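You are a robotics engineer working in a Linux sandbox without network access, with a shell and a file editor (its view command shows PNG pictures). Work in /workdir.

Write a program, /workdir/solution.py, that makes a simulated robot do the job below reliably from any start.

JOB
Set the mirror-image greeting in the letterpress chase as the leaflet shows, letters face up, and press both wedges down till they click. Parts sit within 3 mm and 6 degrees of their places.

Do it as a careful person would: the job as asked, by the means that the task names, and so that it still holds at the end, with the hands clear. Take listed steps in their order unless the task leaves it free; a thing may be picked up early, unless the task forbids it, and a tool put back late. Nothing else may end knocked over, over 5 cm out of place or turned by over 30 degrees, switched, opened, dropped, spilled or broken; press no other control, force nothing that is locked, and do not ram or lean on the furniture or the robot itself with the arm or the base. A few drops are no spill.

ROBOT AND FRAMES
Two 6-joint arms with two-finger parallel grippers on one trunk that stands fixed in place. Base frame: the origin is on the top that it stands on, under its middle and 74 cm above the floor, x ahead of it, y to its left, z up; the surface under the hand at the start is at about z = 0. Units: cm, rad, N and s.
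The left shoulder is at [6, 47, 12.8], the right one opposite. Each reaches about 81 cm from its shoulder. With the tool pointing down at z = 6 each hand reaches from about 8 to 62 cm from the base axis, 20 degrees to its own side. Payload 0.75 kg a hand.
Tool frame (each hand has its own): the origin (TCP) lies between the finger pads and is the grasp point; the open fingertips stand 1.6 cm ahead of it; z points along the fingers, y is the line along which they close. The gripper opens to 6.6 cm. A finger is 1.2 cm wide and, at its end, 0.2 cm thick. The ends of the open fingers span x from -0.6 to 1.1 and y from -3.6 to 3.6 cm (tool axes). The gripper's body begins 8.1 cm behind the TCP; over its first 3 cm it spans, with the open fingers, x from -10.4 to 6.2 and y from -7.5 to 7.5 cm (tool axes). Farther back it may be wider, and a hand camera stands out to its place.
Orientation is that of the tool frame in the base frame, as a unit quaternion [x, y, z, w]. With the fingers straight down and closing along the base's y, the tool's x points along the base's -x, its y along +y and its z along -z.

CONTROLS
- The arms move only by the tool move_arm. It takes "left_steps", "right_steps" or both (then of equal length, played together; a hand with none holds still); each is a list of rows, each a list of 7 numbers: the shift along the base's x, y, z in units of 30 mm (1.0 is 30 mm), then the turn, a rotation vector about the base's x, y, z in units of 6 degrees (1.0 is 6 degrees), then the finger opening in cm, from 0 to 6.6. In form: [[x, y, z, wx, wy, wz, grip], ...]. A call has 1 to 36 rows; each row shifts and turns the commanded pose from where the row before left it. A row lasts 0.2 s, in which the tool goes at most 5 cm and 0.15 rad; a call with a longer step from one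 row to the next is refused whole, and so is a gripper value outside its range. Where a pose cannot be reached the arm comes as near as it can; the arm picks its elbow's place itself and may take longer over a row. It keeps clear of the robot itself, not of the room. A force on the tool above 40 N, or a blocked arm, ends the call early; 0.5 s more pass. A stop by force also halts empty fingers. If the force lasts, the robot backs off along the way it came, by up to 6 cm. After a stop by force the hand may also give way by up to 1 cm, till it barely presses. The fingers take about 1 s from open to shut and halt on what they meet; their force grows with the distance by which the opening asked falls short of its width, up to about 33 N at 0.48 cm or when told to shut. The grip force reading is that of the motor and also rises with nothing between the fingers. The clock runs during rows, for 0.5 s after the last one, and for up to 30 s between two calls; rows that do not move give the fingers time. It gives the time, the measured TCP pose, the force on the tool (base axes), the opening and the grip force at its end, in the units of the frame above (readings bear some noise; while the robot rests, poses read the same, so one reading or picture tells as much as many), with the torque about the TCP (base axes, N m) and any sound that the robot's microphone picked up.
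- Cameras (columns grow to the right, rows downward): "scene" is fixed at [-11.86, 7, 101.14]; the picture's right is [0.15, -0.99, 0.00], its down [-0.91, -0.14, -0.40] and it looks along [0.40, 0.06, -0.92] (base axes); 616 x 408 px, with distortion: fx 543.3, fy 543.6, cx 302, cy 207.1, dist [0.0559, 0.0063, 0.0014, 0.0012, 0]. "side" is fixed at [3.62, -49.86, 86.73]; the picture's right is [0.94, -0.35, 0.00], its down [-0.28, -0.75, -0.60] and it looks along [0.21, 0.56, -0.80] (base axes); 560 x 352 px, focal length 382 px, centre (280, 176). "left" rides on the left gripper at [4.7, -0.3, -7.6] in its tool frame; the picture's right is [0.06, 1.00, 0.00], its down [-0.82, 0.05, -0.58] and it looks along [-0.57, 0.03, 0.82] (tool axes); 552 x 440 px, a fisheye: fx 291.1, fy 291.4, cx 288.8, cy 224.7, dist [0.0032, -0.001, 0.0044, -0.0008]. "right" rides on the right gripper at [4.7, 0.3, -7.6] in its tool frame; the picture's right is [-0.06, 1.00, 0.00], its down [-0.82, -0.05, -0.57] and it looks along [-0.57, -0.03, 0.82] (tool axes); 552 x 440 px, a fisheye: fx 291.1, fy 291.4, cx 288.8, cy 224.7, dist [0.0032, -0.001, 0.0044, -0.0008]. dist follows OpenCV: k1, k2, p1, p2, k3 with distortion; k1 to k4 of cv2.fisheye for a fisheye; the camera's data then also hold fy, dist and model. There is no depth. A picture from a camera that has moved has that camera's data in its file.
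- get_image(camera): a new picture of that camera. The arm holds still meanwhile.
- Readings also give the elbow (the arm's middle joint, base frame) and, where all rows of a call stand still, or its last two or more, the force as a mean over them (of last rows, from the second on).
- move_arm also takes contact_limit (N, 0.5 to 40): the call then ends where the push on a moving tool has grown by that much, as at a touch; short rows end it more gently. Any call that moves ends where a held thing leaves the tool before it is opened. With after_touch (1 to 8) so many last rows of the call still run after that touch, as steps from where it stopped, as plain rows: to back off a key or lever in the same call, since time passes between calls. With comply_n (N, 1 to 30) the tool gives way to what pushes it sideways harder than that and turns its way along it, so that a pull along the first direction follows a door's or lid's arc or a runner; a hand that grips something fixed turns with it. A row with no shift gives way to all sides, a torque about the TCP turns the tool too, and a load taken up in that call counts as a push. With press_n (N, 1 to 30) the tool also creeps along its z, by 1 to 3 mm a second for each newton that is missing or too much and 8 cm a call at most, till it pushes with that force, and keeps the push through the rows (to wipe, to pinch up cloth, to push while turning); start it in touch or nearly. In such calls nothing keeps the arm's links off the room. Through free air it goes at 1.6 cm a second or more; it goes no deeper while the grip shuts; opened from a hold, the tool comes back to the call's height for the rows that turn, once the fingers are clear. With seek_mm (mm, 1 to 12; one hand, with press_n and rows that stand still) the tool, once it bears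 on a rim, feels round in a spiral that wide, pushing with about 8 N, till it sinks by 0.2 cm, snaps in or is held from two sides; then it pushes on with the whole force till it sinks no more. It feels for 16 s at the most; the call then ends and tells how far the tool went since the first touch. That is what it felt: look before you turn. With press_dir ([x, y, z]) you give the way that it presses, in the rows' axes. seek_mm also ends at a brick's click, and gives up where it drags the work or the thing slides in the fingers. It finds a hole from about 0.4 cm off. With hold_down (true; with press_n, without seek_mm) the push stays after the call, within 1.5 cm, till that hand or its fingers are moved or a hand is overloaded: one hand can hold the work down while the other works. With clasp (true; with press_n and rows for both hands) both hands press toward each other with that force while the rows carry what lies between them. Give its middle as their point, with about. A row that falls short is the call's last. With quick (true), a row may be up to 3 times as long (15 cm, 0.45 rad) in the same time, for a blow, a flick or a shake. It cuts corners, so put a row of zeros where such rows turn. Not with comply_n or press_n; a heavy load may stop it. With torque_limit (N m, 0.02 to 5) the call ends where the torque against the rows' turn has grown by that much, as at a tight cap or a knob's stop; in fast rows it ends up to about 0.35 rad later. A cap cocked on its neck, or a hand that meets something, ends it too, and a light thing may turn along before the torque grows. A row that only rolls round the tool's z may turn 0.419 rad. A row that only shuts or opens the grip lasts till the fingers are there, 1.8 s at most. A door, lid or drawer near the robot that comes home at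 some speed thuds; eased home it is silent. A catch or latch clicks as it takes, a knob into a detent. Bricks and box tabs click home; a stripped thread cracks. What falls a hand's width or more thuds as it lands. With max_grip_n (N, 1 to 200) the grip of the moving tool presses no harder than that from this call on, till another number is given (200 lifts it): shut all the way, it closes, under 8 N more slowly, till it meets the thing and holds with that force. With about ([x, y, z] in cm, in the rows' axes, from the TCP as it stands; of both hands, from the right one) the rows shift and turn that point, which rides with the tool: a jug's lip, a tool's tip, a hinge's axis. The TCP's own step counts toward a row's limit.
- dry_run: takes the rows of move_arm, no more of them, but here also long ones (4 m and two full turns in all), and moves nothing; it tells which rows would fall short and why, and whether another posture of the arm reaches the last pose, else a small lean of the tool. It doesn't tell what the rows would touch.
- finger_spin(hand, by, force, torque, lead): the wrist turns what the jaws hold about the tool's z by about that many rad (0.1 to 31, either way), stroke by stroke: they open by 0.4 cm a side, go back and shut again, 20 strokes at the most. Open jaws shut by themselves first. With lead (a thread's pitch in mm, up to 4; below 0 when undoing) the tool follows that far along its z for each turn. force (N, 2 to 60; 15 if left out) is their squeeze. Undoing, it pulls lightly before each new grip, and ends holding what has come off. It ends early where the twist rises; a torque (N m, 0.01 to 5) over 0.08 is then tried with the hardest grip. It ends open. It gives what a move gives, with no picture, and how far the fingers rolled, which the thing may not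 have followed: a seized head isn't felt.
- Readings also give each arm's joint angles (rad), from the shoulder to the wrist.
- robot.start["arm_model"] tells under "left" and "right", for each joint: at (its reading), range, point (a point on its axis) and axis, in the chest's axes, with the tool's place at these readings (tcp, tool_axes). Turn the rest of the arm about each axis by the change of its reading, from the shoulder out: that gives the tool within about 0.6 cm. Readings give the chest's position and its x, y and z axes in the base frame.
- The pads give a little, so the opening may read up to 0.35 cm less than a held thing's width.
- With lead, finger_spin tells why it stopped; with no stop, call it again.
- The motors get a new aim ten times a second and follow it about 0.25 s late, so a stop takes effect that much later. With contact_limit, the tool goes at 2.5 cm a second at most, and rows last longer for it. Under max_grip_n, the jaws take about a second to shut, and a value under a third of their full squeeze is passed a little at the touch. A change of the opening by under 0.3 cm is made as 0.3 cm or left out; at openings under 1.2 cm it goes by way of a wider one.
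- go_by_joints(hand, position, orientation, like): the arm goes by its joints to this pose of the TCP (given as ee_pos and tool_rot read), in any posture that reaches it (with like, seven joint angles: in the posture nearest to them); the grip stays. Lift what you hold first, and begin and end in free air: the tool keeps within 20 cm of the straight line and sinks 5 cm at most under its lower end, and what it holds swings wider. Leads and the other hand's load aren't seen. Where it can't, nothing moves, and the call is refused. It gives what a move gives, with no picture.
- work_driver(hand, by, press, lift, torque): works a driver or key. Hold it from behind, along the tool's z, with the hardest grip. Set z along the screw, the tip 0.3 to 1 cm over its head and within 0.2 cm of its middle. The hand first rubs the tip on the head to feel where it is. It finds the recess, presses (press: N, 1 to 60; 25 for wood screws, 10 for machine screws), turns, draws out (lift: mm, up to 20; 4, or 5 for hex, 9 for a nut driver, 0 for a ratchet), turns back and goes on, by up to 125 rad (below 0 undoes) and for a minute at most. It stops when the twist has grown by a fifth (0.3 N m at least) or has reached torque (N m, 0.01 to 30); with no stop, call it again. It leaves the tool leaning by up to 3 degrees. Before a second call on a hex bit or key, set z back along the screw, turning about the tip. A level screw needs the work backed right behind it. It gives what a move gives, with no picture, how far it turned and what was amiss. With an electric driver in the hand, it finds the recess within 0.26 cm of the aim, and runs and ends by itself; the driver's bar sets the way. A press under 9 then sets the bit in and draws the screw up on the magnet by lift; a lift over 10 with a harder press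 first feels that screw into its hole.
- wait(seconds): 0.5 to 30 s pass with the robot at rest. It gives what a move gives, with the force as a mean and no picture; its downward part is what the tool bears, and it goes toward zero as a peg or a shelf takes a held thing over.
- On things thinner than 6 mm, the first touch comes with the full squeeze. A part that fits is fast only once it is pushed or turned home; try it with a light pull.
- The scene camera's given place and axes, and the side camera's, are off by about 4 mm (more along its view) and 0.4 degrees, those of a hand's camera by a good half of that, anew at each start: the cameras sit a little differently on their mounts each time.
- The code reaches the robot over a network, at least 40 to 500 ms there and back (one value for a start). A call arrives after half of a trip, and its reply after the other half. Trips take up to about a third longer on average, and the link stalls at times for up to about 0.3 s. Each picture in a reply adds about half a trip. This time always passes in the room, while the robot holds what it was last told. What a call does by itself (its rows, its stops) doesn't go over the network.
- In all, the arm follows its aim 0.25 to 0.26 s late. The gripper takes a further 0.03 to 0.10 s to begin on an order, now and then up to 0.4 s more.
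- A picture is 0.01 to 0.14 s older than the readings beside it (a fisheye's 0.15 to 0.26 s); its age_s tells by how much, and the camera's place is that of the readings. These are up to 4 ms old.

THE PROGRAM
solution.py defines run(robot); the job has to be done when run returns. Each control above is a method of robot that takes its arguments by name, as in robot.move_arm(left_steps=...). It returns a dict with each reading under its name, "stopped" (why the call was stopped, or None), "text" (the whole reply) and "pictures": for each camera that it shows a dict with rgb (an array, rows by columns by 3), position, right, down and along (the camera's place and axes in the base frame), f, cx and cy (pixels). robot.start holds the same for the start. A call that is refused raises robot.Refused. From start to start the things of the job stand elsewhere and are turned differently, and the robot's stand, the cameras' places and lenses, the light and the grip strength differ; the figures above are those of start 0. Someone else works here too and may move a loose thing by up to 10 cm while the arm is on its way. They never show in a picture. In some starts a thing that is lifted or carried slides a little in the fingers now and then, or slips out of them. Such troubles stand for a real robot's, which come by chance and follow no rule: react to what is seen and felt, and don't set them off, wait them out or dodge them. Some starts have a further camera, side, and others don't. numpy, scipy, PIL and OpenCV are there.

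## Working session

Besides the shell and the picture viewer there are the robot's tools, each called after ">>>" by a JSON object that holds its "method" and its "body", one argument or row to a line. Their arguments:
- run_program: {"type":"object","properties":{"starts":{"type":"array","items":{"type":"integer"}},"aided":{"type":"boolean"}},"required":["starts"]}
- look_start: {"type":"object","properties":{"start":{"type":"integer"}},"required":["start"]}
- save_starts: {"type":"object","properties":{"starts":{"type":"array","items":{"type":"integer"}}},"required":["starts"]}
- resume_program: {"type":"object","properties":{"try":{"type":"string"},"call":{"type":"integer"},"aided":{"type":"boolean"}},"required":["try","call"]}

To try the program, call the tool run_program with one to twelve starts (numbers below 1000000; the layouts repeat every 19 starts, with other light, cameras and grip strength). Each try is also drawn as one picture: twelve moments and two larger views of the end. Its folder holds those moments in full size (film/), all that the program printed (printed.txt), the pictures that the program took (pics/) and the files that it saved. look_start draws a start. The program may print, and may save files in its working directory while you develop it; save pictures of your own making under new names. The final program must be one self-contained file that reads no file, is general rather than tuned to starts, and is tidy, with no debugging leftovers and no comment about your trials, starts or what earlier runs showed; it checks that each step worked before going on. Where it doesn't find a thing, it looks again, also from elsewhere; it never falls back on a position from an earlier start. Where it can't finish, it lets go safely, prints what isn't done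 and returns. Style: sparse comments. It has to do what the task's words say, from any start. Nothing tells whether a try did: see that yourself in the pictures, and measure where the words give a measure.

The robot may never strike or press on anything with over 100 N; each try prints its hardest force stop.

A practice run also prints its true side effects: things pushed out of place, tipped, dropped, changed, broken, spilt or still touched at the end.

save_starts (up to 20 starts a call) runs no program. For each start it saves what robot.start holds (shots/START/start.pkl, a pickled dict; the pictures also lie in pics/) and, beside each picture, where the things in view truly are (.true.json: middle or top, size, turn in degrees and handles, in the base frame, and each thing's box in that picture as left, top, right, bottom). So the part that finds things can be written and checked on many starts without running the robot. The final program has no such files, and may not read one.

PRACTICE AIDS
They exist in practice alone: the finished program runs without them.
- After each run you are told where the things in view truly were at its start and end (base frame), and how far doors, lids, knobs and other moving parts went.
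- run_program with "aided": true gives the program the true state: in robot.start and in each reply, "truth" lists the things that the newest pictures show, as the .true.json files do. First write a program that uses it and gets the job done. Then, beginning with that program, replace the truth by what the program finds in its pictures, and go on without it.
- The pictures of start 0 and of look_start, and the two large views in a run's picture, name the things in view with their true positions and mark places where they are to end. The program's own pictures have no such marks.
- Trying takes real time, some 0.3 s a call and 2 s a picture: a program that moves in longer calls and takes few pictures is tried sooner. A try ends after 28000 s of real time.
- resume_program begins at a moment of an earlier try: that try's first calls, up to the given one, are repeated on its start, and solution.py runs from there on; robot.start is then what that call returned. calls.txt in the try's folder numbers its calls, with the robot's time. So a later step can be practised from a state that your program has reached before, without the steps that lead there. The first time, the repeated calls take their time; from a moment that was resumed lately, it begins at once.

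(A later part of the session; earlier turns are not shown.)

```bash
cd /workdir && sed -n 1,420p solution.py | cut -c1-200
```

```text
"""Set the mirror-image THANK YOU in the letterpress chase and press both wedges home.

Known shapes are fitted to the edges in the hand cameras' pictures. One Kalman filter holds the poses of
all things together with the errors of the arms' readings and camera mounts. Lengths in cm, angles in rad.
"""
import collections
import contextlib
import itertools
import re

import cv2
import numpy as np
from scipy import ndimage
from scipy.spatial import ConvexHull
from scipy.spatial.transform import Rotation

# Block width, and the outline of its face in units of 0.1 mm.
GLYPHS = {
    "K": (2.71,
          "-99,135 -107,123 -104,107 -68,83 -33,45 -27,30 -33,7 -101,-93 -122,-108 -123,-127 -112,-133 -56,-134 "
          "12,-38 26,-29 34,-39 33,-80 13,-108 10,-127 23,-136 94,-137 118,-133 124,-124 124,-110 120,-103 "
          "100,-93 98,-83 98,51 101,82 125,110 124,128 113,134 24,134 13,118 13,109 19,95 35,78 33,53 26,45 "
          "-25,95 -26,120 -31,133"),
    "N": (2.48,
          "108,130 45,131 32,125 -33,25 -53,4 -60,13 -61,94 -36,113 -36,124 -41,130 -101,128 -110,122 -110,111 "
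          "-89,89 -89,-117 -82,-127 -67,-127 -57,-120 5,-20 42,31 51,18 52,-88 49,-98 29,-111 27,-121 37,-129 "
          "99,-129 111,-123 109,-110 94,-104 85,-92 85,91 92,103 109,113"),
    "A": (2.37,
          "17,133 -16,132 -26,123 -87,-86 -108,-116 -100,-131 -47,-137 -20,-133 -15,-114 -28,-90 -22,-70 "
          "-13,-59 43,-57 53,-68 57,-94 39,-117 46,-133 91,-137 103,-129 105,-115 83,-84 29,108 / 19,31 29,-1 "
          "19,-13 1,-14 -5,-7 -1,18 7,29"),
    "H": (2.62,
          "-114,128 -120,112 -101,97 -96,87 -97,-90 -120,-111 -118,-125 -108,-130 -14,-129 -8,-121 -9,-109 "
          "-26,-97 -32,-87 -30,-32 -17,-23 13,-23 30,-31 33,-77 29,-94 9,-109 11,-126 18,-131 114,-128 120,-112 "
          "101,-97 96,-87 97,90 120,111 118,125 108,130 14,129 8,121 9,109 26,97 32,87 30,32 17,23 -13,23 "
          "-30,31 -33,77 -29,94 -9,109 -11,126 -18,131"),
    "T": (2.0,
          "-82,130 -88,120 -89,58 -83,51 -68,56 -63,81 -51,93 -43,95 -31,89 -27,77 -27,-90 -49,-107 -52,-123 "
          "-43,-133 45,-133 52,-123 51,-111 27,-90 29,87 38,93 51,93 63,81 68,56 83,51 90,67 87,125 80,130"),
    "heart": (2.72,
          "-76,129 -93,121 -106,108 -121,83 -124,59 -119,31 -93,-12 -23,-86 -4,-116 2,-118 23,-86 76,-32 110,12 "
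          "123,52 121,83 102,112 74,129 42,127 1,93 -42,127"),
    "U": (2.24,
          "93,130 19,132 4,124 5,107 21,97 23,88 26,-21 19,-65 13,-76 -1,-88 -24,-88 -36,-83 -52,-55 -53,77 "
          "-47,96 -32,106 -29,124 -33,129 -77,131 -99,125 -100,109 -85,95 -81,81 -76,-72 -60,-107 -41,-127 "
          "-7,-134 34,-129 59,-110 72,-88 78,-65 80,84 85,96 101,114"),
    "O": (2.12,
          "-23,128 -39,124 -64,108 -87,73 -95,33 -92,-50 -79,-90 -56,-114 -23,-128 23,-128 39,-124 64,-108 "
          "87,-73 95,-33 92,50 79,90 56,114 23,128 / -1,99 14,95 28,79 37,55 41,16 35,-64 22,-88 1,-99 -14,-95 "
          "-28,-79 -37,-55 -41,-16 -35,64 -22,88"),
    "Y": (2.23,
          "-94,128 -101,121 -101,109 -77,85 -31,-39 -31,-91 -37,-99 -56,-108 -56,-128 -42,-134 46,-129 52,-118 "
          "51,-111 27,-97 23,-89 24,-29 70,86 96,107 99,125 91,130 17,130 -2,125 -6,108 7,86 -9,56 -23,43 "
          "-41,85 -41,93 -33,103 -32,123 -43,129"),
    "flower": (2.87,
          "-61,113 -85,91 -93,54 -127,21 -131,-8 -124,-26 -93,-54 -85,-91 -61,-113 -36,-117 -5,-108 36,-117 "
          "61,-113 85,-91 93,-54 127,-21 131,8 124,26 93,54 85,91 61,113 36,117 5,108 -36,117 / -5,20 9,19 17,9 "
          "16,-12 5,-20 -9,-19 -17,-9 -16,12"),
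}
LINES = (("K", "N", "A", "H", "T"), ("heart", "U", "O", "Y", "flower"))
EITHER_WAY_UP = ("H", "O", "flower")
BLOCK_DEPTH, BLOCK_BODY, BLOCK_FACE = 3.0, 2.1, 2.3
BARS = {"first long bar": 12.2, "second long bar": 12.2, "short bar": 9.2}
BAR_SIDE = 1.6
WEDGES = {"long wedge": 5.4, "short wedge": 4.2}
WEDGE_WIDTH, WEDGE_HEIGHT, WEDGE_CHAMFER = 2.4, 2.1, np.array([0.3, 0.3, 0.7])

# The chase's x runs along the lines and its y towards the first line, as in the leaflet's view from above.
OUTER, INNER, RIM, BED = (9.6, 7.3), (8.21, 5.91), 2.0, 0.8
LUGS = (((-5.59, -5.91), (-4.83, -4.84)), ((0.75, -5.91), (1.51, -4.84)),
        ((7.14, -1.73), (8.21, -0.97)), ((7.14, 3.42), (8.21, 4.17)))
LUG_TOP = 1.9

# One finger in the tool frame, with the gripper shut: the blade, and the knuckle behind it.
BLADE = np.array([[0.95, 0, 1.57], [-0.07, 0, 1.54], [-2.46, 0.66, -5], [1.77, 1.75, -2.5],
                  [0.95, 0.02, 1.57], [2.25, 0.65, -5], [2.25, 2.8, -5], [-2.46, 2.8, -5]])
KNUCKLE = ((-2.7, 0.7, -8.5), (2.8, 14, -4.4))

TABLE, STEEL, IRON, FINGER, WOOD, BROWN, ORANGE, INK = range(8)
WARM = 0.34
X, Y, Z = np.eye(3)
DEG = np.pi / 180


# ---------------------------------------------------------------- geometry

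def rot(w):
    return cv2.Rodrigues(np.asarray(w, float))[0]


def rotvec(R):
    return Rotation.from_matrix(R[:3, :3]).as_rotvec()


def pose(p=(0, 0, 0), w=(0, 0, 0)):
    T = np.eye(4)
    T[:3, :3], T[:3, 3] = rot(w), p
    return T


def from_axes(p, R):
    u, _, vt = np.linalg.svd(np.asarray(R, float))
    T = pose(p)
    T[:3, :3] = u @ vt
    return T


def inv(T):
    return np.linalg.inv(T)


def apply(T, points):
    return np.asarray(points, float) @ T[:3, :3].T + T[:3, 3]


def yaw_of(T):
    return np.arctan2(T[1, 0], T[0, 0])


def wrap(angle, period=2 * np.pi):
    return (angle + period / 2) % period - period / 2


def norm(v):
    return np.linalg.norm(v, axis=-1)


def unit(v):
    return v / np.maximum(norm(v), 1e-12)[..., None]


def soft(x):
    return 1 / (1 + np.exp(-np.clip(x, -20, 20)))


def span(half, step):
    n = int(half / step + 1e-6)
    return np.arange(-n, n + 1) * step


def grid(*axes):
    return np.stack(np.meshgrid(*axes, indexing="ij"), -1).reshape(-1, len(axes)).astype(float)


def box(lo, hi):
    return np.array(list(itertools.product(*zip(lo, hi))), float)


def box_edges(corners):
    return [(corners[a], corners[b]) for a in range(8) for b in range(a) if a ^ b in (1, 2, 4)]


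def along(segments, step):
    """Evenly spaced points on the segments, with their tangents."""
    points, tangents = [np.zeros((0, 3))], [np.zeros((0, 3))]
    for a, b in segments:
        n = max(1, round(norm(b - a) / step))
        points.append(a + (np.arange(n)[:, None] + 0.5) / n * (b - a))
        tangents.append(np.tile(unit(b - a), (n, 1)))
    return np.concatenate(points), np.concatenate(tangents)


def loop(corners):
    return list(zip(corners, np.roll(corners, -1, axis=0)))


def rectangle(x, y, z):
    return loop(np.array([[x, y, z], [-x, y, z], [-x, -y, z], [x, -y, z]], float))


def solid(corners, material):
    planes = ConvexHull(corners).equations
    planes = planes[np.unique(planes.round(4) + 0.0, axis=0, return_index=True)[1]]
    middle = corners.mean(0)
    return planes, material, middle, norm(corners - middle).max()


def surface(corners, count):
    """Points spread evenly over a convex solid, each with the outward vector of its share of the area."""
    shape = ConvexHull(corners)
    a, b, c = corners[shape.simplices].transpose(1, 0, 2)
    areas = np.cumsum(norm(np.cross(b - a, c - a))) / 2
    i = np.searchsorted(areas, (np.arange(count) + 0.5) / count * areas[-1])
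    u, v = (np.arange(count) * np.array([[0.754878], [0.56984]]) % 1)[..., None]
    return a[i] + np.sqrt(u) * ((b - a)[i] + v * (c - b)[i]), shape.equations[i, :3] * areas[-1] / count


def outlines(name):
    return [np.array([p.split(",") for p in ring.split()], float) / 100 for ring in GLYPHS[name][1].split("/")]


def wood_at(name, points):
    """Share of bare wood round each point of a block's face."""
    face = np.ones((400, 400), np.float32)
    cv2.fillPoly(face, [np.round(ring * 100 + 200).astype(np.int32) for ring in outlines(name)], 0)
    return sample(cv2.GaussianBlur(face, (0, 0), 6), points[:, :2] * 100 + 200)


# ---------------------------------------------------------------- the filter and the things in it

class Filter:
    """Joint covariance of the small errors, six each, of all frames."""

    def __init__(self):
        self.frames, self.P = [], np.zeros((0, 0))

    def add(self, frame):
        self.frames.append(frame)
        self.P = np.pad(self.P, (0, 6))
        return slice(len(self.P) - 6, len(self.P))

    def nudge(self, step):
        for frame in self.frames:
            frame.nudge(step[frame.slot])

    def save(self):
        return [dict(vars(frame)) for frame in self.frames]

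    def restore(self, saved):
        for frame, state in zip(self.frames, saved):
            vars(frame).update(state)


class Frame:
    def __init__(self, flt, parent=None, T=np.eye(4), sd=0):
        self.filter, self.slot = flt, flt.add(self)
        self.reset(parent, T, sd)

    def reset(self, parent, T, sd):
        self.parent, self.T = parent, T.copy()
        self.loosen(sd, keep=0)

    def loosen(self, sd, keep=1.0):
        P = self.filter.P
        P[self.slot] *= keep
        P[:, self.slot] *= keep
        P[self.slot, self.slot] += np.diag(np.ones(6) * np.square(sd))

    def nudge(self, step):
        T = pose(self.T[:3, 3] + step[:3])
        T[:3, :3] = rot(step[3:]) @ self.T[:3, :3]
        self.T = T

    def world(self):
        return self.parent.world() @ self.T if self.parent else self.T

    def own_twist(self):
        R = self.parent.world()[:3, :3] if self.parent else np.eye(3)
        return np.block([[R, np.cross(self.world()[:3, 3], R.T).T], [np.zeros((3, 3)), R]])

    def twist(self):
        """How the frame moves in the world for each entry of the filter's state."""
        M = self.parent.twist() if self.parent else np.zeros((6, len(self.filter.P)))
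        M[:, self.slot] = self.own_twist()
        return M


def level(shift, turn):
    """Spread of something that lies flat."""
    return np.array([shift, shift, 0, 0, 0, turn * DEG])


class Body(Frame):
    def __init__(self, flt, name, solids, edges, step=0.35):
        super().__init__(flt)
        self.name, self.solids, self.known = name, solids, False
        self.points, self.tangents = along(edges, step)
        self.relief = np.zeros(len(self.points), bool)

    def distance(self, points):
        """How far the points lie outside the body's footprint."""
        return (np.abs(apply(inv(self.world()), points)[..., :2]) - self.size[:2] / 2).max(-1)

    def clearance(self, points):
        local = apply(inv(self.world()), points)
        return np.min([(local @ planes[:, :3].T + planes[:, 3]).max(-1) for planes, *_ in self.solids], axis=0)


class Chase(Body):
    size = np.array([*OUTER, RIM / 2]) * 2

    def __init__(self, flt):
        (a, b), (x, y) = OUTER, INNER
        lugs = [box((*lo, BED), (*hi, LUG_TOP)) for lo, hi in LUGS]
        walls = [box((-a, y, 0), (a, b, RIM)), box((-a, -b, 0), (a, -y, RIM)),
                 box((-a, -y, 0), (-x, y, RIM)), box((x, -y, 0), (a, y, RIM))]
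        solids = [solid(v, IRON) for v in walls + lugs] + [solid(box((-x, -y, 0), (x, y, BED)), STEEL)]
        shapes = [box((-a, -b, 0.08), (a, b, RIM)), box((-x, -y, BED - 0.03), (x, y, RIM))] + lugs
        super().__init__(flt, "chase", solids, [e for v in shapes for e in box_edges(v)], 0.45)
        rings = [(rectangle(a - 0.7, b - 0.7, RIM), IRON), (rectangle(x - 1.8, y - 1.8, BED), STEEL),
                 (rectangle(a + 1.2, b + 1.2, 0), TABLE)]
        rings = [(along(edges, 1.8)[0], material) for edges, material in rings]
        self.skin = np.concatenate([p for p, _ in rings])
        self.coat = np.concatenate([np.full(len(p), m) for p, m in rings])
        self.probes = self.skin, self.coat


class Part(Body):
    """Origin in the middle of the underside; x along a bar or wedge, y up the letter."""

    def __init__(self, flt, name):
        if name in GLYPHS:
            self.size, self.material = np.array([GLYPHS[name][0], BLOCK_DEPTH, BLOCK_BODY]), WOOD
        elif name in BARS:
            self.size, self.material = np.array([BARS[name], BAR_SIDE, BAR_SIDE]), BROWN
        else:
            self.size, self.material = np.array([WEDGES[name], WEDGE_WIDTH, WEDGE_HEIGHT]), ORANGE
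        self.period = np.pi if name in EITHER_WAY_UP or name not in GLYPHS else 2 * np.pi
        x, y, z = self.size * [0.5, 0.5, 1]
        corners = box((-x, -y, 0.23), (x, y, z))
        if self.material == ORANGE:
            corners[::2, :2] -= np.sign(corners[::2, :2]) * 0.09
        super().__init__(flt, name, [solid(corners, self.material)], box_edges(corners))
        self.corners, self.middle, self.missed, self.fallen = corners, pose(Z * z / 2), 0, False
        rim = along(rectangle(x - 0.2, y - 0.2, z - 0.3), 2.2)[0]
        self.probes = rim, np.full(len(rim), INK)
        if self.material == WOOD:
            rings = [np.c_[ring, np.full(len(ring), BLOCK_FACE)] for ring in outlines(name)]
            points, tangents = along([e for ring in rings for e in loop(ring) if norm(e[1] - e[0]) > 0.28], 0.3)
            self.relief = np.r_[self.relief, np.ones(len(points), bool)]
            self.points, self.tangents = np.r_[self.points, points], np.r_[self.tangents, tangents]
            self.skin = grid(span(x - 0.05, 0.18), span(y - 0.05, 0.18), [BLOCK_FACE - 0.08])
            self.wood = wood_at(name, self.skin)
        else:
            top, foot = (along(rectangle(x - d, y - d, h), 0.5)[0] for d, h in ((0.15, z), (0.3, 0.35)))
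            self.skin = np.r_[top, foot]
            self.coat = np.r_[np.full(len(top), self.material), np.full(len(foot), INK)]


class Fingers(Body):
    def __init__(self, flt, tool):
        super().__init__(flt, "fingers", [], [])
        self.parent, self.known = tool, True
        self.probes = np.zeros((0, 3)), np.zeros(0, int)

    def open_to(self, width, measure):
        sides = [(v + [0, width / 2, 0]) * [1, s, 1] for s in (1, -1) for v in (BLADE, box(*KNUCKLE))]
        self.solids = [solid(v, FINGER) for v in sides]
        edges = [(v[a], v[a] + share * (v[b] - v[a])) for v in sides[::2]
                 for a, b, share in ((0, 1, 1), (1, 2, 0.6), (0, 3, 0.7))]
        self.points, self.tangents = along(edges if measure else [], 0.2)
        self.relief = np.zeros(len(self.points), bool)


# ---------------------------------------------------------------- pictures

def sample(image, uv):
    flat = uv.reshape(-1, 2).astype(np.float32)
    padded = np.pad(flat, ((0, 1000 - len(flat) % 1000), (0, 0))).reshape(-1, 1000, 2)
    out = cv2.remap(image, padded, None, cv2.INTER_LINEAR, borderMode=cv2.BORDER_REPLICATE)
    return out.reshape((-1,) + image.shape[2:])[:len(flat)].reshape(uv.shape[:-1] + image.shape[2:])


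def camera_pose(picture):
    return from_axes(picture["position"], np.array([picture["right"], picture["down"], picture["along"]]).T)


def tones(colour):
    """Brightness, warmth (red against blue) and redness (red against green), with the table as white."""
    r, g, b = np.moveaxis(np.maximum(colour, 0) + 0.03, -1, 0)
    return colour.mean(-1), np.log(r / b), np.log(r / g)


def woodiness(colour):
    return colour[..., 1] - 0.6 * colour[..., 2]


class View:
    def __init__(self, picture):
        self.T = camera_pose(picture)
        self.fisheye = picture.get("model") == "fisheye"
        self.focal = np.array([picture["f"], picture.get("fy", picture["f"])])
        self.centre = np.array([picture["cx"], picture["cy"]])
        self.k = np.asarray(picture.get("dist", np.zeros(5)), float)
        rgb = np.asarray(picture["rgb"], np.float32)[..., :3]
        self.height, self.width = rgb.shape[:2]
        pixels = cv2.GaussianBlur(rgb, (0, 0), 2)[::4, ::4].reshape(-1, 3) + 1
        pixels = pixels[pixels.mean(1) > 0.5 * np.percentile(pixels.mean(1), 75)]
        warmth = np.log(pixels[:, 0] / pixels[:, 2])
        self.image = rgb / np.median(pixels[warmth < np.percentile(warmth, 8) + 0.07], axis=0)
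        smooth = cv2.GaussianBlur(self.image, (0, 0), 0.8)
        self.light, self.warmth, red = tones(smooth)
        self.wood, self.hue = woodiness(smooth), red - 0.47 * self.warmth
        warm = soft((self.warmth - WARM + 0.07 * soft((0.33 - self.light) / 0.05)) / 0.035)
        reddish = soft(self.hue / 0.015)
        orange = soft((red - 0.56) / 0.025)
        blue = soft((0.09 - self.warmth) / 0.015) * soft((self.light - 0.4) / 0.04)
        dark = soft((0.72 - self.light) / 0.06)
        self.looks = {TABLE: blue, STEEL: (1 - blue) * (1 - dark * (1 - warm)), IRON: (1 - blue) * (1 - warm) * dark,
                      WOOD: soft((self.warmth - 0.42) / 0.05) * soft((0.025 - self.hue) / 0.008),
                      BROWN: warm * reddish * (1 - orange), ORANGE: warm * orange, INK: warm}

    @property
    def eye(self):
        return self.T[:3, 3]

    def lens(self, v):
        k = self.k
        if self.fisheye:
            r = np.hypot(v[..., 0], v[..., 1]) + 1e-9
            a = np.arctan2(r, v[..., 2])
            s = a * a
            return v[..., :2] * (a * (1 + s * (k[0] + s * (k[1] + s * (k[2] + s * k[3])))) / r)[..., None]
        x, y = (v[..., i] / np.maximum(v[..., 2], 1e-3) for i in (0, 1))
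        s = np.minimum(x * x + y * y, 2.0)
        gain = 1 + s * (k[0] + s * (k[1] + s * k[4]))
        return np.stack([x * gain + 2 * k[2] * x * y + k[3] * (s + 2 * x * x),
                         y * gain + 2 * k[3] * x * y + k[2] * (s + 2 * y * y)], -1)

    def project(self, points):
        return self.lens((points - self.eye) @ self.T[:3, :3]) * self.focal + self.centre

    def motion(self, points):
        """How the points' pixels move with a twist of the world."""
        D = np.stack([(self.project(points + 1e-3 * d) - self.project(points)) * 1e3 for d in (X, Y, Z)], -1)
        return np.concatenate([D, np.cross(points[:, None], D)], -1)

    def rays(self, uv):
        want = (uv - self.centre) / self.focal
        m = want
```

```bash
cd /workdir && sed -n 421,800p solution.py | cut -c1-200
```

```text
        for _ in range(3):
            a = norm(m)[..., None] + 1e-9
            v = np.concatenate([m / a * np.sin(a), np.cos(a)] if self.fisheye else [m, np.ones_like(a)], -1)
            m = m + want - self.lens(v)
        return unit(v) @ self.T[:3, :3].T

    def inside(self, uv, margin=4):
        ok = (uv > margin).all(-1) & (uv < [self.width - 1 - margin, self.height - 1 - margin]).all(-1)
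        return ok & (norm(uv - self.centre) < self.focal[0] - margin) if self.fisheye else ok

    def ground(self, uv, z):
        d = self.rays(uv)
        return self.eye + d * ((z - self.eye[2]) / np.minimum(d[..., 2], -0.05))[..., None]

    def cast(self, bodies, rays):
        """Distance, face number and material of the first thing that each ray meets."""
        depth = np.where(rays[:, 2] < -0.02, -self.eye[2] / np.minimum(rays[:, 2], -0.02), 1e3)
        face, material = np.zeros((2, len(rays)), int)
        count = 0
        for body in bodies:
            T = body.world()
            eye = (self.eye - T[:3, 3]) @ T[:3, :3]
            for planes, stuff, middle, radius in body.solids:
                count += 1
                to = T[:3, :3] @ (middle - eye)
                clear = to @ to - radius ** 2
                i = np.flatnonzero(rays @ to > np.sqrt(clear)) if clear > 0 else np.arange(len(rays))
                slope = rays[i] @ (T[:3, :3] @ planes[:, :3].T) + 1e-12
                t = -(planes[:, :3] @ eye + planes[:, 3]) / slope
                entry = np.where(slope < 0, t, -1e9)
                near = entry.max(1)
                hit = (near > 0) & (near < np.where(slope > 0, t, 1e9).min(1)) & (near < depth[i])
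                depth[i[hit]], material[i[hit]] = near[hit], stuff
                face[i[hit]] = count * 32 + entry.argmax(1)[hit]
        return depth, face, material

    def render(self, bodies):
        uv = grid(np.arange(0, self.height, 2), np.arange(0, self.width, 2))[:, ::-1] + 0.5
        depth, _, material = self.cast(bodies, self.rays(uv))
        depth[~self.inside(uv)], material[~self.inside(uv)] = 0, FINGER
        shape = ((self.height + 1) // 2, (self.width + 1) // 2)
        return [cv2.resize(m.reshape(shape).astype(np.float32), (self.width, self.height),
                           interpolation=cv2.INTER_NEAREST) for m in (depth, material)]

    def edges(self, bodies):
        """The points of the bodies' edges that should show, and the materials on their two sides."""
        owner = np.concatenate([np.full(len(b.points), i) for i, b in enumerate(bodies)])
        relief = np.concatenate([b.relief for b in bodies])
        local = np.concatenate([b.points for b in bodies])
        poses = np.array([b.world() for b in bodies])[owner]
        tangent = np.einsum("nij,nj->ni", poses[:, :3, :3], np.concatenate([b.tangents for b in bodies]))
        outward = np.cross(tangent, poses[:, :3, 2])
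        facing = (outward * (self.eye - poses[:, :3, 3])).sum(1) > 0
        local[relief & facing, 2] = BLOCK_BODY
        world = np.einsum("nij,nj->ni", poses[:, :3, :3], local) + poses[:, :3, 3]
        uv, distance = self.project(world), norm(world - self.eye)
        step = self.project(world + 0.01 * tangent) - uv
        normal = unit(step[:, ::-1] * [-1, 1])
        normal[relief & (((self.project(world + 0.01 * outward) - uv) * normal).sum(1) < 0)] *= -1
        steep = (unit(self.eye - world) * poses[:, :3, 2]).sum(1)
        ok = self.inside(uv) & (norm(step) > 0.055) & (~relief | (distance < 27) & (steep > 0.67))
        ok[ok] = self.cast(bodies, unit(world[ok] - self.eye))[0] > distance[ok] - 0.08
        e = {k: v[ok] for k, v in dict(owner=owner, local=local, uv=uv, normal=normal, relief=relief).items()}
        probes = e["uv"][:, None] + np.array([-4, -2.5, -0.4, 0.4, 2.5, 4])[:, None] * e["normal"][:, None]
        _, face, stuff = (a.reshape(-1, 6) for a in self.cast(bodies, self.rays(probes.reshape(-1, 2))))
        e["a"], e["b"] = np.where(e["relief"], INK, stuff[:, 2]), np.where(e["relief"], WOOD, stuff[:, 3])
        e["clean"] = (face[:, 1] == face[:, 2]) & (face[:, 3] == face[:, 4]) | e["relief"]
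        plain = (face[:, 2] != face[:, 3]) & (stuff[:, 1] == stuff[:, 2]) & (stuff[:, 3] == stuff[:, 4])
        finger = np.array([isinstance(b, Fingers) for b in bodies])[e["owner"]]
        ok = np.where(e["relief"], (stuff[:, 2:4] == WOOD).all(1), plain) & (finger | (stuff != FINGER).all(1))
        ok &= ~finger | (np.minimum(e["a"], e["b"]) < IRON)
        e["bold"] = (e["a"] != e["b"]) & ~e["relief"]
        return {k: v[ok] for k, v in e.items()}

    def match(self, e, reach):
        """For each edge point, the best fitting edge within reach pixels and how good it is."""
        s = span(reach + 3, 0.5)
        uv = e["uv"][:, None] + s[:, None] * e["normal"][:, None]
        side = (e["normal"][:, ::-1] * [-1, 1])[:, None]
        colour = sum(sample(self.image, uv + k * side) for k in range(-2, 3)) / 5
        colour = ndimage.gaussian_filter1d(colour, 1.2, axis=1, mode="nearest")
        change = colour[:, 6:-4] - colour[:, 4:-6]
        slope = np.hypot(norm(change), 1.7 * (change[..., 0] - change[..., 2]))
        light, warmth, red = tones(colour)
        low, high = np.minimum(e["a"], e["b"])[:, None], np.maximum(e["a"], e["b"])[:, None]
        rising = (e["a"] < e["b"])[:, None]

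        def sides(tone):
            before, after = tone[:, 2:-10], tone[:, 10:-2]
            return np.where(rising, before, after), np.where(rising, after, before)

        warmer, lighter, redder, woodier = (np.subtract(*sides(t)[::-1]) for t in
                                            (warmth, np.log(light + 0.04), red - 0.47 * warmth, woodiness(colour)))
        # The bed mirrors what stands on it, so close by it need not look grey.
        mirrored = (high >= WOOD) * (reach <= 3) * np.select([low == STEEL, high == ORANGE], [2, 0.35])
        fit = 1.0
        for stuff, tone in zip((low, high), sides(warmth)):
            fit = fit * soft(np.where(stuff >= WOOD, tone - WARM + 0.14, WARM + 0.08 + mirrored - tone) / 0.04)
        rules = ((low == high, 9), ((low == WOOD) & (high == BROWN), redder / 0.04),
                 (mirrored > 1, np.maximum(warmer / 0.1, lighter / 0.3)), (high >= WOOD, warmer / 0.1),
                 (high == FINGER, -lighter / 0.45), (low + high == TABLE + IRON, warmer / 0.05))
        contrast = np.select(*zip(*rules), 0.375 - lighter / 0.24)
        fit = np.where(e["relief"][:, None], soft((-woodier - 0.04) / 0.015), fit * soft(4 * (contrast - 1)))
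        peak = (slope[:, 1:-1] >= slope[:, :-2]) & (slope[:, 1:-1] > slope[:, 2:])
        good = peak * fit * np.minimum(slope[:, 1:-1] / (0.04 + 0.06 * light[:, 6:-6]), 1)
        j = (good * np.sqrt(slope[:, 1:-1]) * np.exp(-(s[6:-6] / reach) ** 2)).argmax(1)
        i = np.arange(len(j))
        lo, mid, hi = slope[i, j], slope[i, j + 1], slope[i, j + 2]
        offset = s[6:-6][j] + peak[i, j] * 0.25 * (lo - hi) / np.minimum(lo - 2 * mid + hi, -1e-6)
        return offset, good[i, j]

    def rate(self, body, poses, depth):
        """How well the body's colours or letter match at each pose, leaving out what is hidden."""
        scores = []
        for chunk in np.array_split(poses, 1 + len(poses) * len(body.skin) // 300000):
            points = (body.skin @ chunk[:, :3, :3].transpose(0, 2, 1) + chunk[:, None, :3, 3]).astype(np.float32)
            uv = self.project(points)
            seen = self.inside(uv) & (sample(depth, uv) > norm(points - self.eye) - 0.5)
            count = np.maximum(seen.sum(1), 1)
            if body.name in GLYPHS:
                a, b = ((m - (m * seen).sum(1, keepdims=True) / count[:, None]) * seen
                        for m in (sample(self.wood, uv), body.wood[None]))
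                warm = (sample(self.looks[INK], uv) * seen) @ body.wood / np.maximum(seen @ body.wood, 1)
                score = (a * b).sum(1) / (norm(a) * norm(b) + 1e-6) + np.minimum(warm - 0.85, 0)
            else:
                score = sum((sample(self.looks[m], uv[:, body.coat == m]) * seen[:, body.coat == m]).sum(1)
                            for m in set(body.coat)) / count
            scores.append(score * np.minimum(seen.mean(1) / 0.6, 1) ** 0.5)
        return np.concatenate(scores)

    def search(self, body, start, steps, depth):
        """Score and pose of the best among the poses start * step."""
        poses = start @ steps
        scores = self.rate(body, poses, depth)
        best = (scores - 1e-3 * norm(norm(steps - np.eye(4)))).argmax()
        return scores[best], poses[best]

    def blobs(self, material):
        """Outlines of the warm patches that lie clear on the table or the chase and that nothing explains."""
        warm = cv2.morphologyEx(np.uint8(self.looks[INK] > 0.5), cv2.MORPH_CLOSE, disc(2))
        taken = cv2.dilate(np.uint8(material >= FINGER), disc(2))
        plain = (self.looks[TABLE] > 0.3) | (material > TABLE)
        for outline in cv2.findContours(warm, cv2.RETR_EXTERNAL, cv2.CHAIN_APPROX_NONE)[0]:
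            if cv2.contourArea(outline) < 0.0004 * self.focal[0] ** 2:
                continue
            mask = cv2.fillConvexPoly(np.zeros_like(warm), cv2.convexHull(outline), 1)
            ring = cv2.dilate(mask, disc(8)) > cv2.dilate(mask, disc(4))
            if plain[ring].mean() > 0.55 and taken[mask > 0].mean() < 0.5:
                yield outline[:, 0].astype(float), mask > 0, not taken[outline[:, 0, 1], outline[:, 0, 0]].any()

    def overlay(self, part, outline, z, tilt=np.eye(4)):
        """The pose, lying at height z, at which the part's silhouette best covers an outline; and how well."""
        def shadow(T):
            corners = apply(T, part.corners)
            return hull(self.eye + (corners - self.eye) * (self.eye[2] / (self.eye[2] - corners[:, 2:])))

        patch = hull(self.ground(outline, 0))
        middle = centroid(patch)
        best = 0, None
        for turns in (span(90, 10) * DEG, span(6, 2) * DEG):
            start = best[1] if best[0] else pose((*middle, z)) @ tilt
            for turn in turns:
                T = pose(w=Z * turn) @ start
                T[:3, 3] = start[:3, 3]
                for _ in range(2):
                    T[:2, 3] += (middle - centroid(shadow(T))) * (1 - (z + 1) / self.eye[2])
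                both = cv2.intersectConvexConvex(shadow(T), patch)[0]
                share = both / (cv2.contourArea(shadow(T)) + cv2.contourArea(patch) - both)
                best = max(best, (share, T), key=first)
        return best


def first(pair):
    return pair[0]


def disc(radius):
    return cv2.getStructuringElement(cv2.MORPH_ELLIPSE, (2 * radius + 1, 2 * radius + 1))


def hull(points):
    return cv2.convexHull(points[:, :2].astype(np.float32))[:, 0]


def centroid(polygon):
    m = cv2.moments(polygon)
    return np.array([m["m10"], m["m01"]]) / m["m00"] if m["m00"] else polygon.mean(0)


def poses_of(steps):
    """Poses from rows of a shift and a rotation vector."""
    poses = np.tile(np.eye(4), (len(steps), 1, 1))
    poses[:, :3, :3], poses[:, :3, 3] = Rotation.from_rotvec(steps[:, 3:]).as_matrix(), steps[:, :3]
    return poses


def flat_steps(half, step, turns):
    return poses_of(grid(span(half, step), span(half, step), [0], [0], [0], turns))


QUARTER_TURNS = poses_of(np.c_[np.zeros((24, 3)), Rotation.create_group("O").as_rotvec()])


class Sightings:
    """Pictures from several sides of a part that may lie any way up. The poses here are those of its middle."""

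    def __init__(self, part, allowed):
        self.part, self.allowed, self.random = part, allowed, np.random.default_rng(0)
        self.views, self.seeds = [], np.zeros((0, 3))
        half, chamfer = part.size / 2, WEDGE_CHAMFER * (part.material == ORANGE)
        foot = half - chamfer * (X + Y)
        self.points, self.areas = surface(np.r_[box(chamfer * Z - half, half), box(-foot, foot)], 1600)
        self.bare = np.ones(len(self.points))
        if part.name in GLYPHS:
            face = self.points[:, 2] > half[2] - 1e-3
            self.bare[face] = wood_at(part.name, self.points[face])
            self.points[self.bare < 0.5, 2] += 0.15

    def add(self, view, bodies):
        depth, material = view.render(bodies)
        seen, expected = view.looks[self.part.material], np.float32(material == self.part.material)
        for block in (b for b in bodies if b.name in GLYPHS):
            rings = [apply(block.world(), np.c_[ring, np.full(len(ring), BLOCK_FACE)]) for ring in outlines(block.name)]
            cv2.fillPoly(expected, [np.int32(view.project(ring).round()) for ring in rings], 0)
        odd = np.abs(seen - cv2.GaussianBlur(expected, (0, 0), 1))
        patches = cv2.erode(np.uint8((seen * odd > 0.5) & (material != FINGER)), disc(2))
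        if self.part.name in GLYPHS:
            odd = np.maximum(odd, (material == TABLE) * np.maximum(view.looks[INK], soft((0.33 - view.light) / 0.03)))
        for outline in cv2.findContours(patches, cv2.RETR_EXTERNAL, cv2.CHAIN_APPROX_NONE)[0]:
            if cv2.minEnclosingCircle(hull(view.ground(outline[:, 0], 3)))[1] > 0.85 * norm(self.part.size):
                too_big = cv2.dilate(cv2.fillConvexPoly(np.zeros_like(patches), cv2.convexHull(outline), 1), disc(5)) > 0
                odd[too_big], patches[too_big] = 0, 0
        self.views.append((view, np.float32(np.dstack([depth, seen, odd]))))
        if patches.any():
            seeds = view.ground(self.random.choice(np.argwhere(patches), 5000)[:, ::-1], self.random.uniform(0.8, 5, 5000))
            self.seeds = np.r_[self.seeds, seeds[self.allowed(seeds)][:1200]]

    def rate(self, poses, stride):
        """How much better the pictures are explained with the part at each pose, as a share of its surface."""
        turns = poses[:, :3, :3].transpose(0, 2, 1)
        points = np.float32(self.points[::stride] @ turns + poses[:, None, :3, 3])
        areas, gain = np.float32(unit(self.areas[::stride]) @ turns), 0
        for view, maps in self.views:
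            rays = np.float32(points - view.eye)
            distance = norm(rays)
            depth, seen, odd = np.moveaxis(sample(maps, view.project(points)), -1, 0)
            shown = np.maximum(-(rays * areas).sum(-1), 0) * 400 / distance ** 3 * soft((depth + 0.3 - distance) / 0.05)
            gain += (shown * (odd - np.abs(seen - self.bare[::stride]))).mean(1)
        return gain * self.allowed(poses[:, :3, 3])

    def climb(self, poses, spread, stride):
        """Improve each pose by ever smaller random steps; the best score and pose at the end."""
        spread = spread * np.repeat([1, 2 / self.part.size.max()], 3)
        for _ in range(15):
            shape = 17, len(poses), 6
            steps = self.random.normal(size=shape) * (self.random.random(shape) < 0.6) * spread
            steps[0], spread = 0, 0.86 * spread
            trials = poses_of(steps.reshape(-1, 6)).reshape(17, -1, 4, 4) @ poses
            trials[..., :3, 3] = poses[:, :3, 3] + steps[..., :3]
            scores = self.rate(trials.reshape(-1, 4, 4), stride).reshape(17, -1)
            poses = trials[scores.argmax(0), np.arange(len(poses))]
        return scores.max(), poses[scores.max(0).argmax()]

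    def best(self, chase):
        """The part's pose, or None if it does not show; and whether it lies flat on the table or the bed."""
        if not len(self.seeds):
            return None, False
        poses = poses_of(np.c_[self.seeds, Z * self.random.uniform(0, 7, (len(self.seeds), 1))])
        poses = poses @ self.random.choice(QUARTER_TURNS, len(poses))
        _, T = self.climb(poses[np.argsort(-self.rate(poses, 16))[:50]], 0.7, 8)
        for spread in (0.6, 0.3):
            _, T = self.climb(T @ QUARTER_TURNS, spread, 4)
        score, T = self.climb(T[None], 0.1, 1)
        if score < 0.2:
            return None, False
        poses = T @ QUARTER_TURNS
        poses[:, :3, :3] = rot(np.cross(poses[poses[:, 2, 2].argmax(), :3, 2], Z)) @ poses[:, :3, :3]
        poses[:, 2, 3] = BED * (chase.distance(T[:3, 3]) < 0) - (poses[:, 2, :3] @ self.points.T).min(1)
        flat_score, flat = self.climb(poses, level(0.2, 0.2 / DEG), 1)
        return (flat, True) if flat_score > 0.91 * score and np.abs(T[2, :3]).max() > 0.88 else (T, False)


def align(view, camera, bodies):
    """The step of the filter's state that best lays the bodies on their colours, if it is a long one."""
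    P = camera.filter.P
    free = (view.render([b for b in bodies if isinstance(b, Fingers)])[1] != FINGER).astype(np.float32)
    points = [apply(b.world(), b.probes[0]) for b in bodies]
    J = np.concatenate([view.motion(p) @ (b.twist() - camera.twist()) for b, p in zip(bodies, points)])
    uv, coat = view.project(np.concatenate(points)), np.concatenate([b.probes[1] for b in bodies])
    ok = view.inside(uv, -20) & (norm(np.concatenate(points) - view.eye) < 45)
    if ok.sum() < 4:
        return []
    J, uv, coat = J[ok].reshape(-1, len(P)), uv[ok], coat[ok]
    power, modes = (a[..., -3:] for a in np.linalg.eigh(J @ P @ J.T))
    steps = P @ J.T @ modes / np.sqrt(power + 1e-9)
    amounts = grid(*(span(3, max(0.2, 3.5 / np.sqrt(p / len(uv) + 1e-9))) for p in power))
    moved = uv + (amounts @ (J @ steps).T).reshape(len(amounts), -1, 2).astype(np.float32)
    score = sum(sample(cv2.GaussianBlur((view.looks[m] - 0.5) * free, (0, 0), 2.5), moved[:, coat == m]).sum(1)
                for m in set(coat))
    best = (score - 0.3 * (amounts ** 2).sum(1)).argmax()
    return [steps @ amounts[best]] if norm(moved[best] - uv).mean() > 4 else []


def fit(view, camera, bodies, guess, muted=(), reaches=(8, 5, 3, 2)):
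    """Iterated Kalman update. Gives the new covariance and each body's points expected and share found."""
    flt = camera.filter
    total = np.zeros(len(flt.P)) + guess
    flt.nudge(total)
    keep = np.array([b not in muted for b in bodies])
    for reach in reaches:
        view.T = camera.world()
        e = view.edges(bodies)
        offset, good = view.match(e, reach)
        target = e["uv"] + offset[:, None] * e["normal"]
        usable = e["bold"] if reach > 3 else e["clean"]
        use = keep[e["owner"]] & (good > 0.3) & (usable | e["relief"] & (reach < 6))
        for _ in range(3):
            view.T = camera.world()
            poses = np.array([b.world() for b in bodies])[e["owner"]]
            points = np.einsum("nij,nj->ni", poses[:, :3, :3], e["local"]) + poses[:, :3, 3]
            miss = ((view.project(points) - target) * e["normal"]).sum(1)
            rows = np.einsum("ni,nij->nj", e["normal"], view.motion(points))
            weight = use * good / (1 + (miss / max(0.8, reach / 2.5)) ** 2) ** 2 / max(1.5, reach / 2) ** 2
            H, g, own = np.zeros_like(flt.P), np.zeros(len(flt.P)), camera.twist()
            for i in np.unique(e["owner"][use]):
                m, M = e["owner"] == i, bodies[i].twist() - own
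                H += M.T @ (rows[m].T * weight[m] @ rows[m]) @ M
                g += M.T @ (rows[m].T @ (weight * miss)[m])
            P = np.linalg.solve(np.eye(len(g)) + flt.P @ H, flt.P)
            step = P @ (H @ total - g) - total
            flt.nudge(step)
            total += step
    view.T = camera.world()
    telling = e["bold"] | e["relief"]
    found = (good > 0.3) & (np.abs(miss) < 1.3)
    report = {}
    for body in bodies:
        m = telling & np.array([body in (b, b.parent) for b in bodies])[e["owner"]]
        report[body] = (m.sum(), found[m].mean() if m.any() else 0.0)
    return (P + P.T) / 2, report


# ---------------------------------------------------------------- the arms

MOVING_JOINTS = [0, 1, 3, 4, 5, 6]
JOINT_ERRORS = np.array([1.0, 0.8, 0.8, 2.5, 2.5, 3.5]) * DEG
JOINT_FRICTION = np.array([2.3, 12, 6.5, 1.3, 2.5, 2.2]) * 1e-3
PLAY = np.array([0.08, 0.08, 0.08, 0.3 * DEG, 0.3 * DEG, 0.3 * DEG])
MOUNT_ERRORS = np.array([0.25, 0.2, 0.35, 0.25 * DEG, 0.25 * DEG, 0.25 * DEG])
TIP = pose((0.44, 0, 1.56))
OPEN = 6.6
ROW_UNITS = np.array([3, 3, 3, 6 * DEG, 6 * DEG, 6 * DEG])


def tool_at(tip, yaw, lean=0.0):
    """Tool pose with the fingertips at tip, closing along the y of yaw, and leant about that line."""
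    return pose(tip, Z * yaw) @ pose(w=Y * (np.pi + lean)) @ inv(TIP)


def tip_of(T):
    return (T @ TIP)[..., :3, 3]


def closing_yaw(T):
    return np.arctan2(-T[..., 0, 1], T[..., 1, 1])


def shifted(T, by):
    return pose(by) @ T


def raised(T, height):
    """The tool pose T with its fingertips no lower than height."""
    T = np.array(T)
    T[..., 2, 3] += np.maximum(height - tip_of(T)[..., 2], 0)
    return T


def drawn_back(T, height):
    """As raised, but staying in the plane of the fingers."""
```

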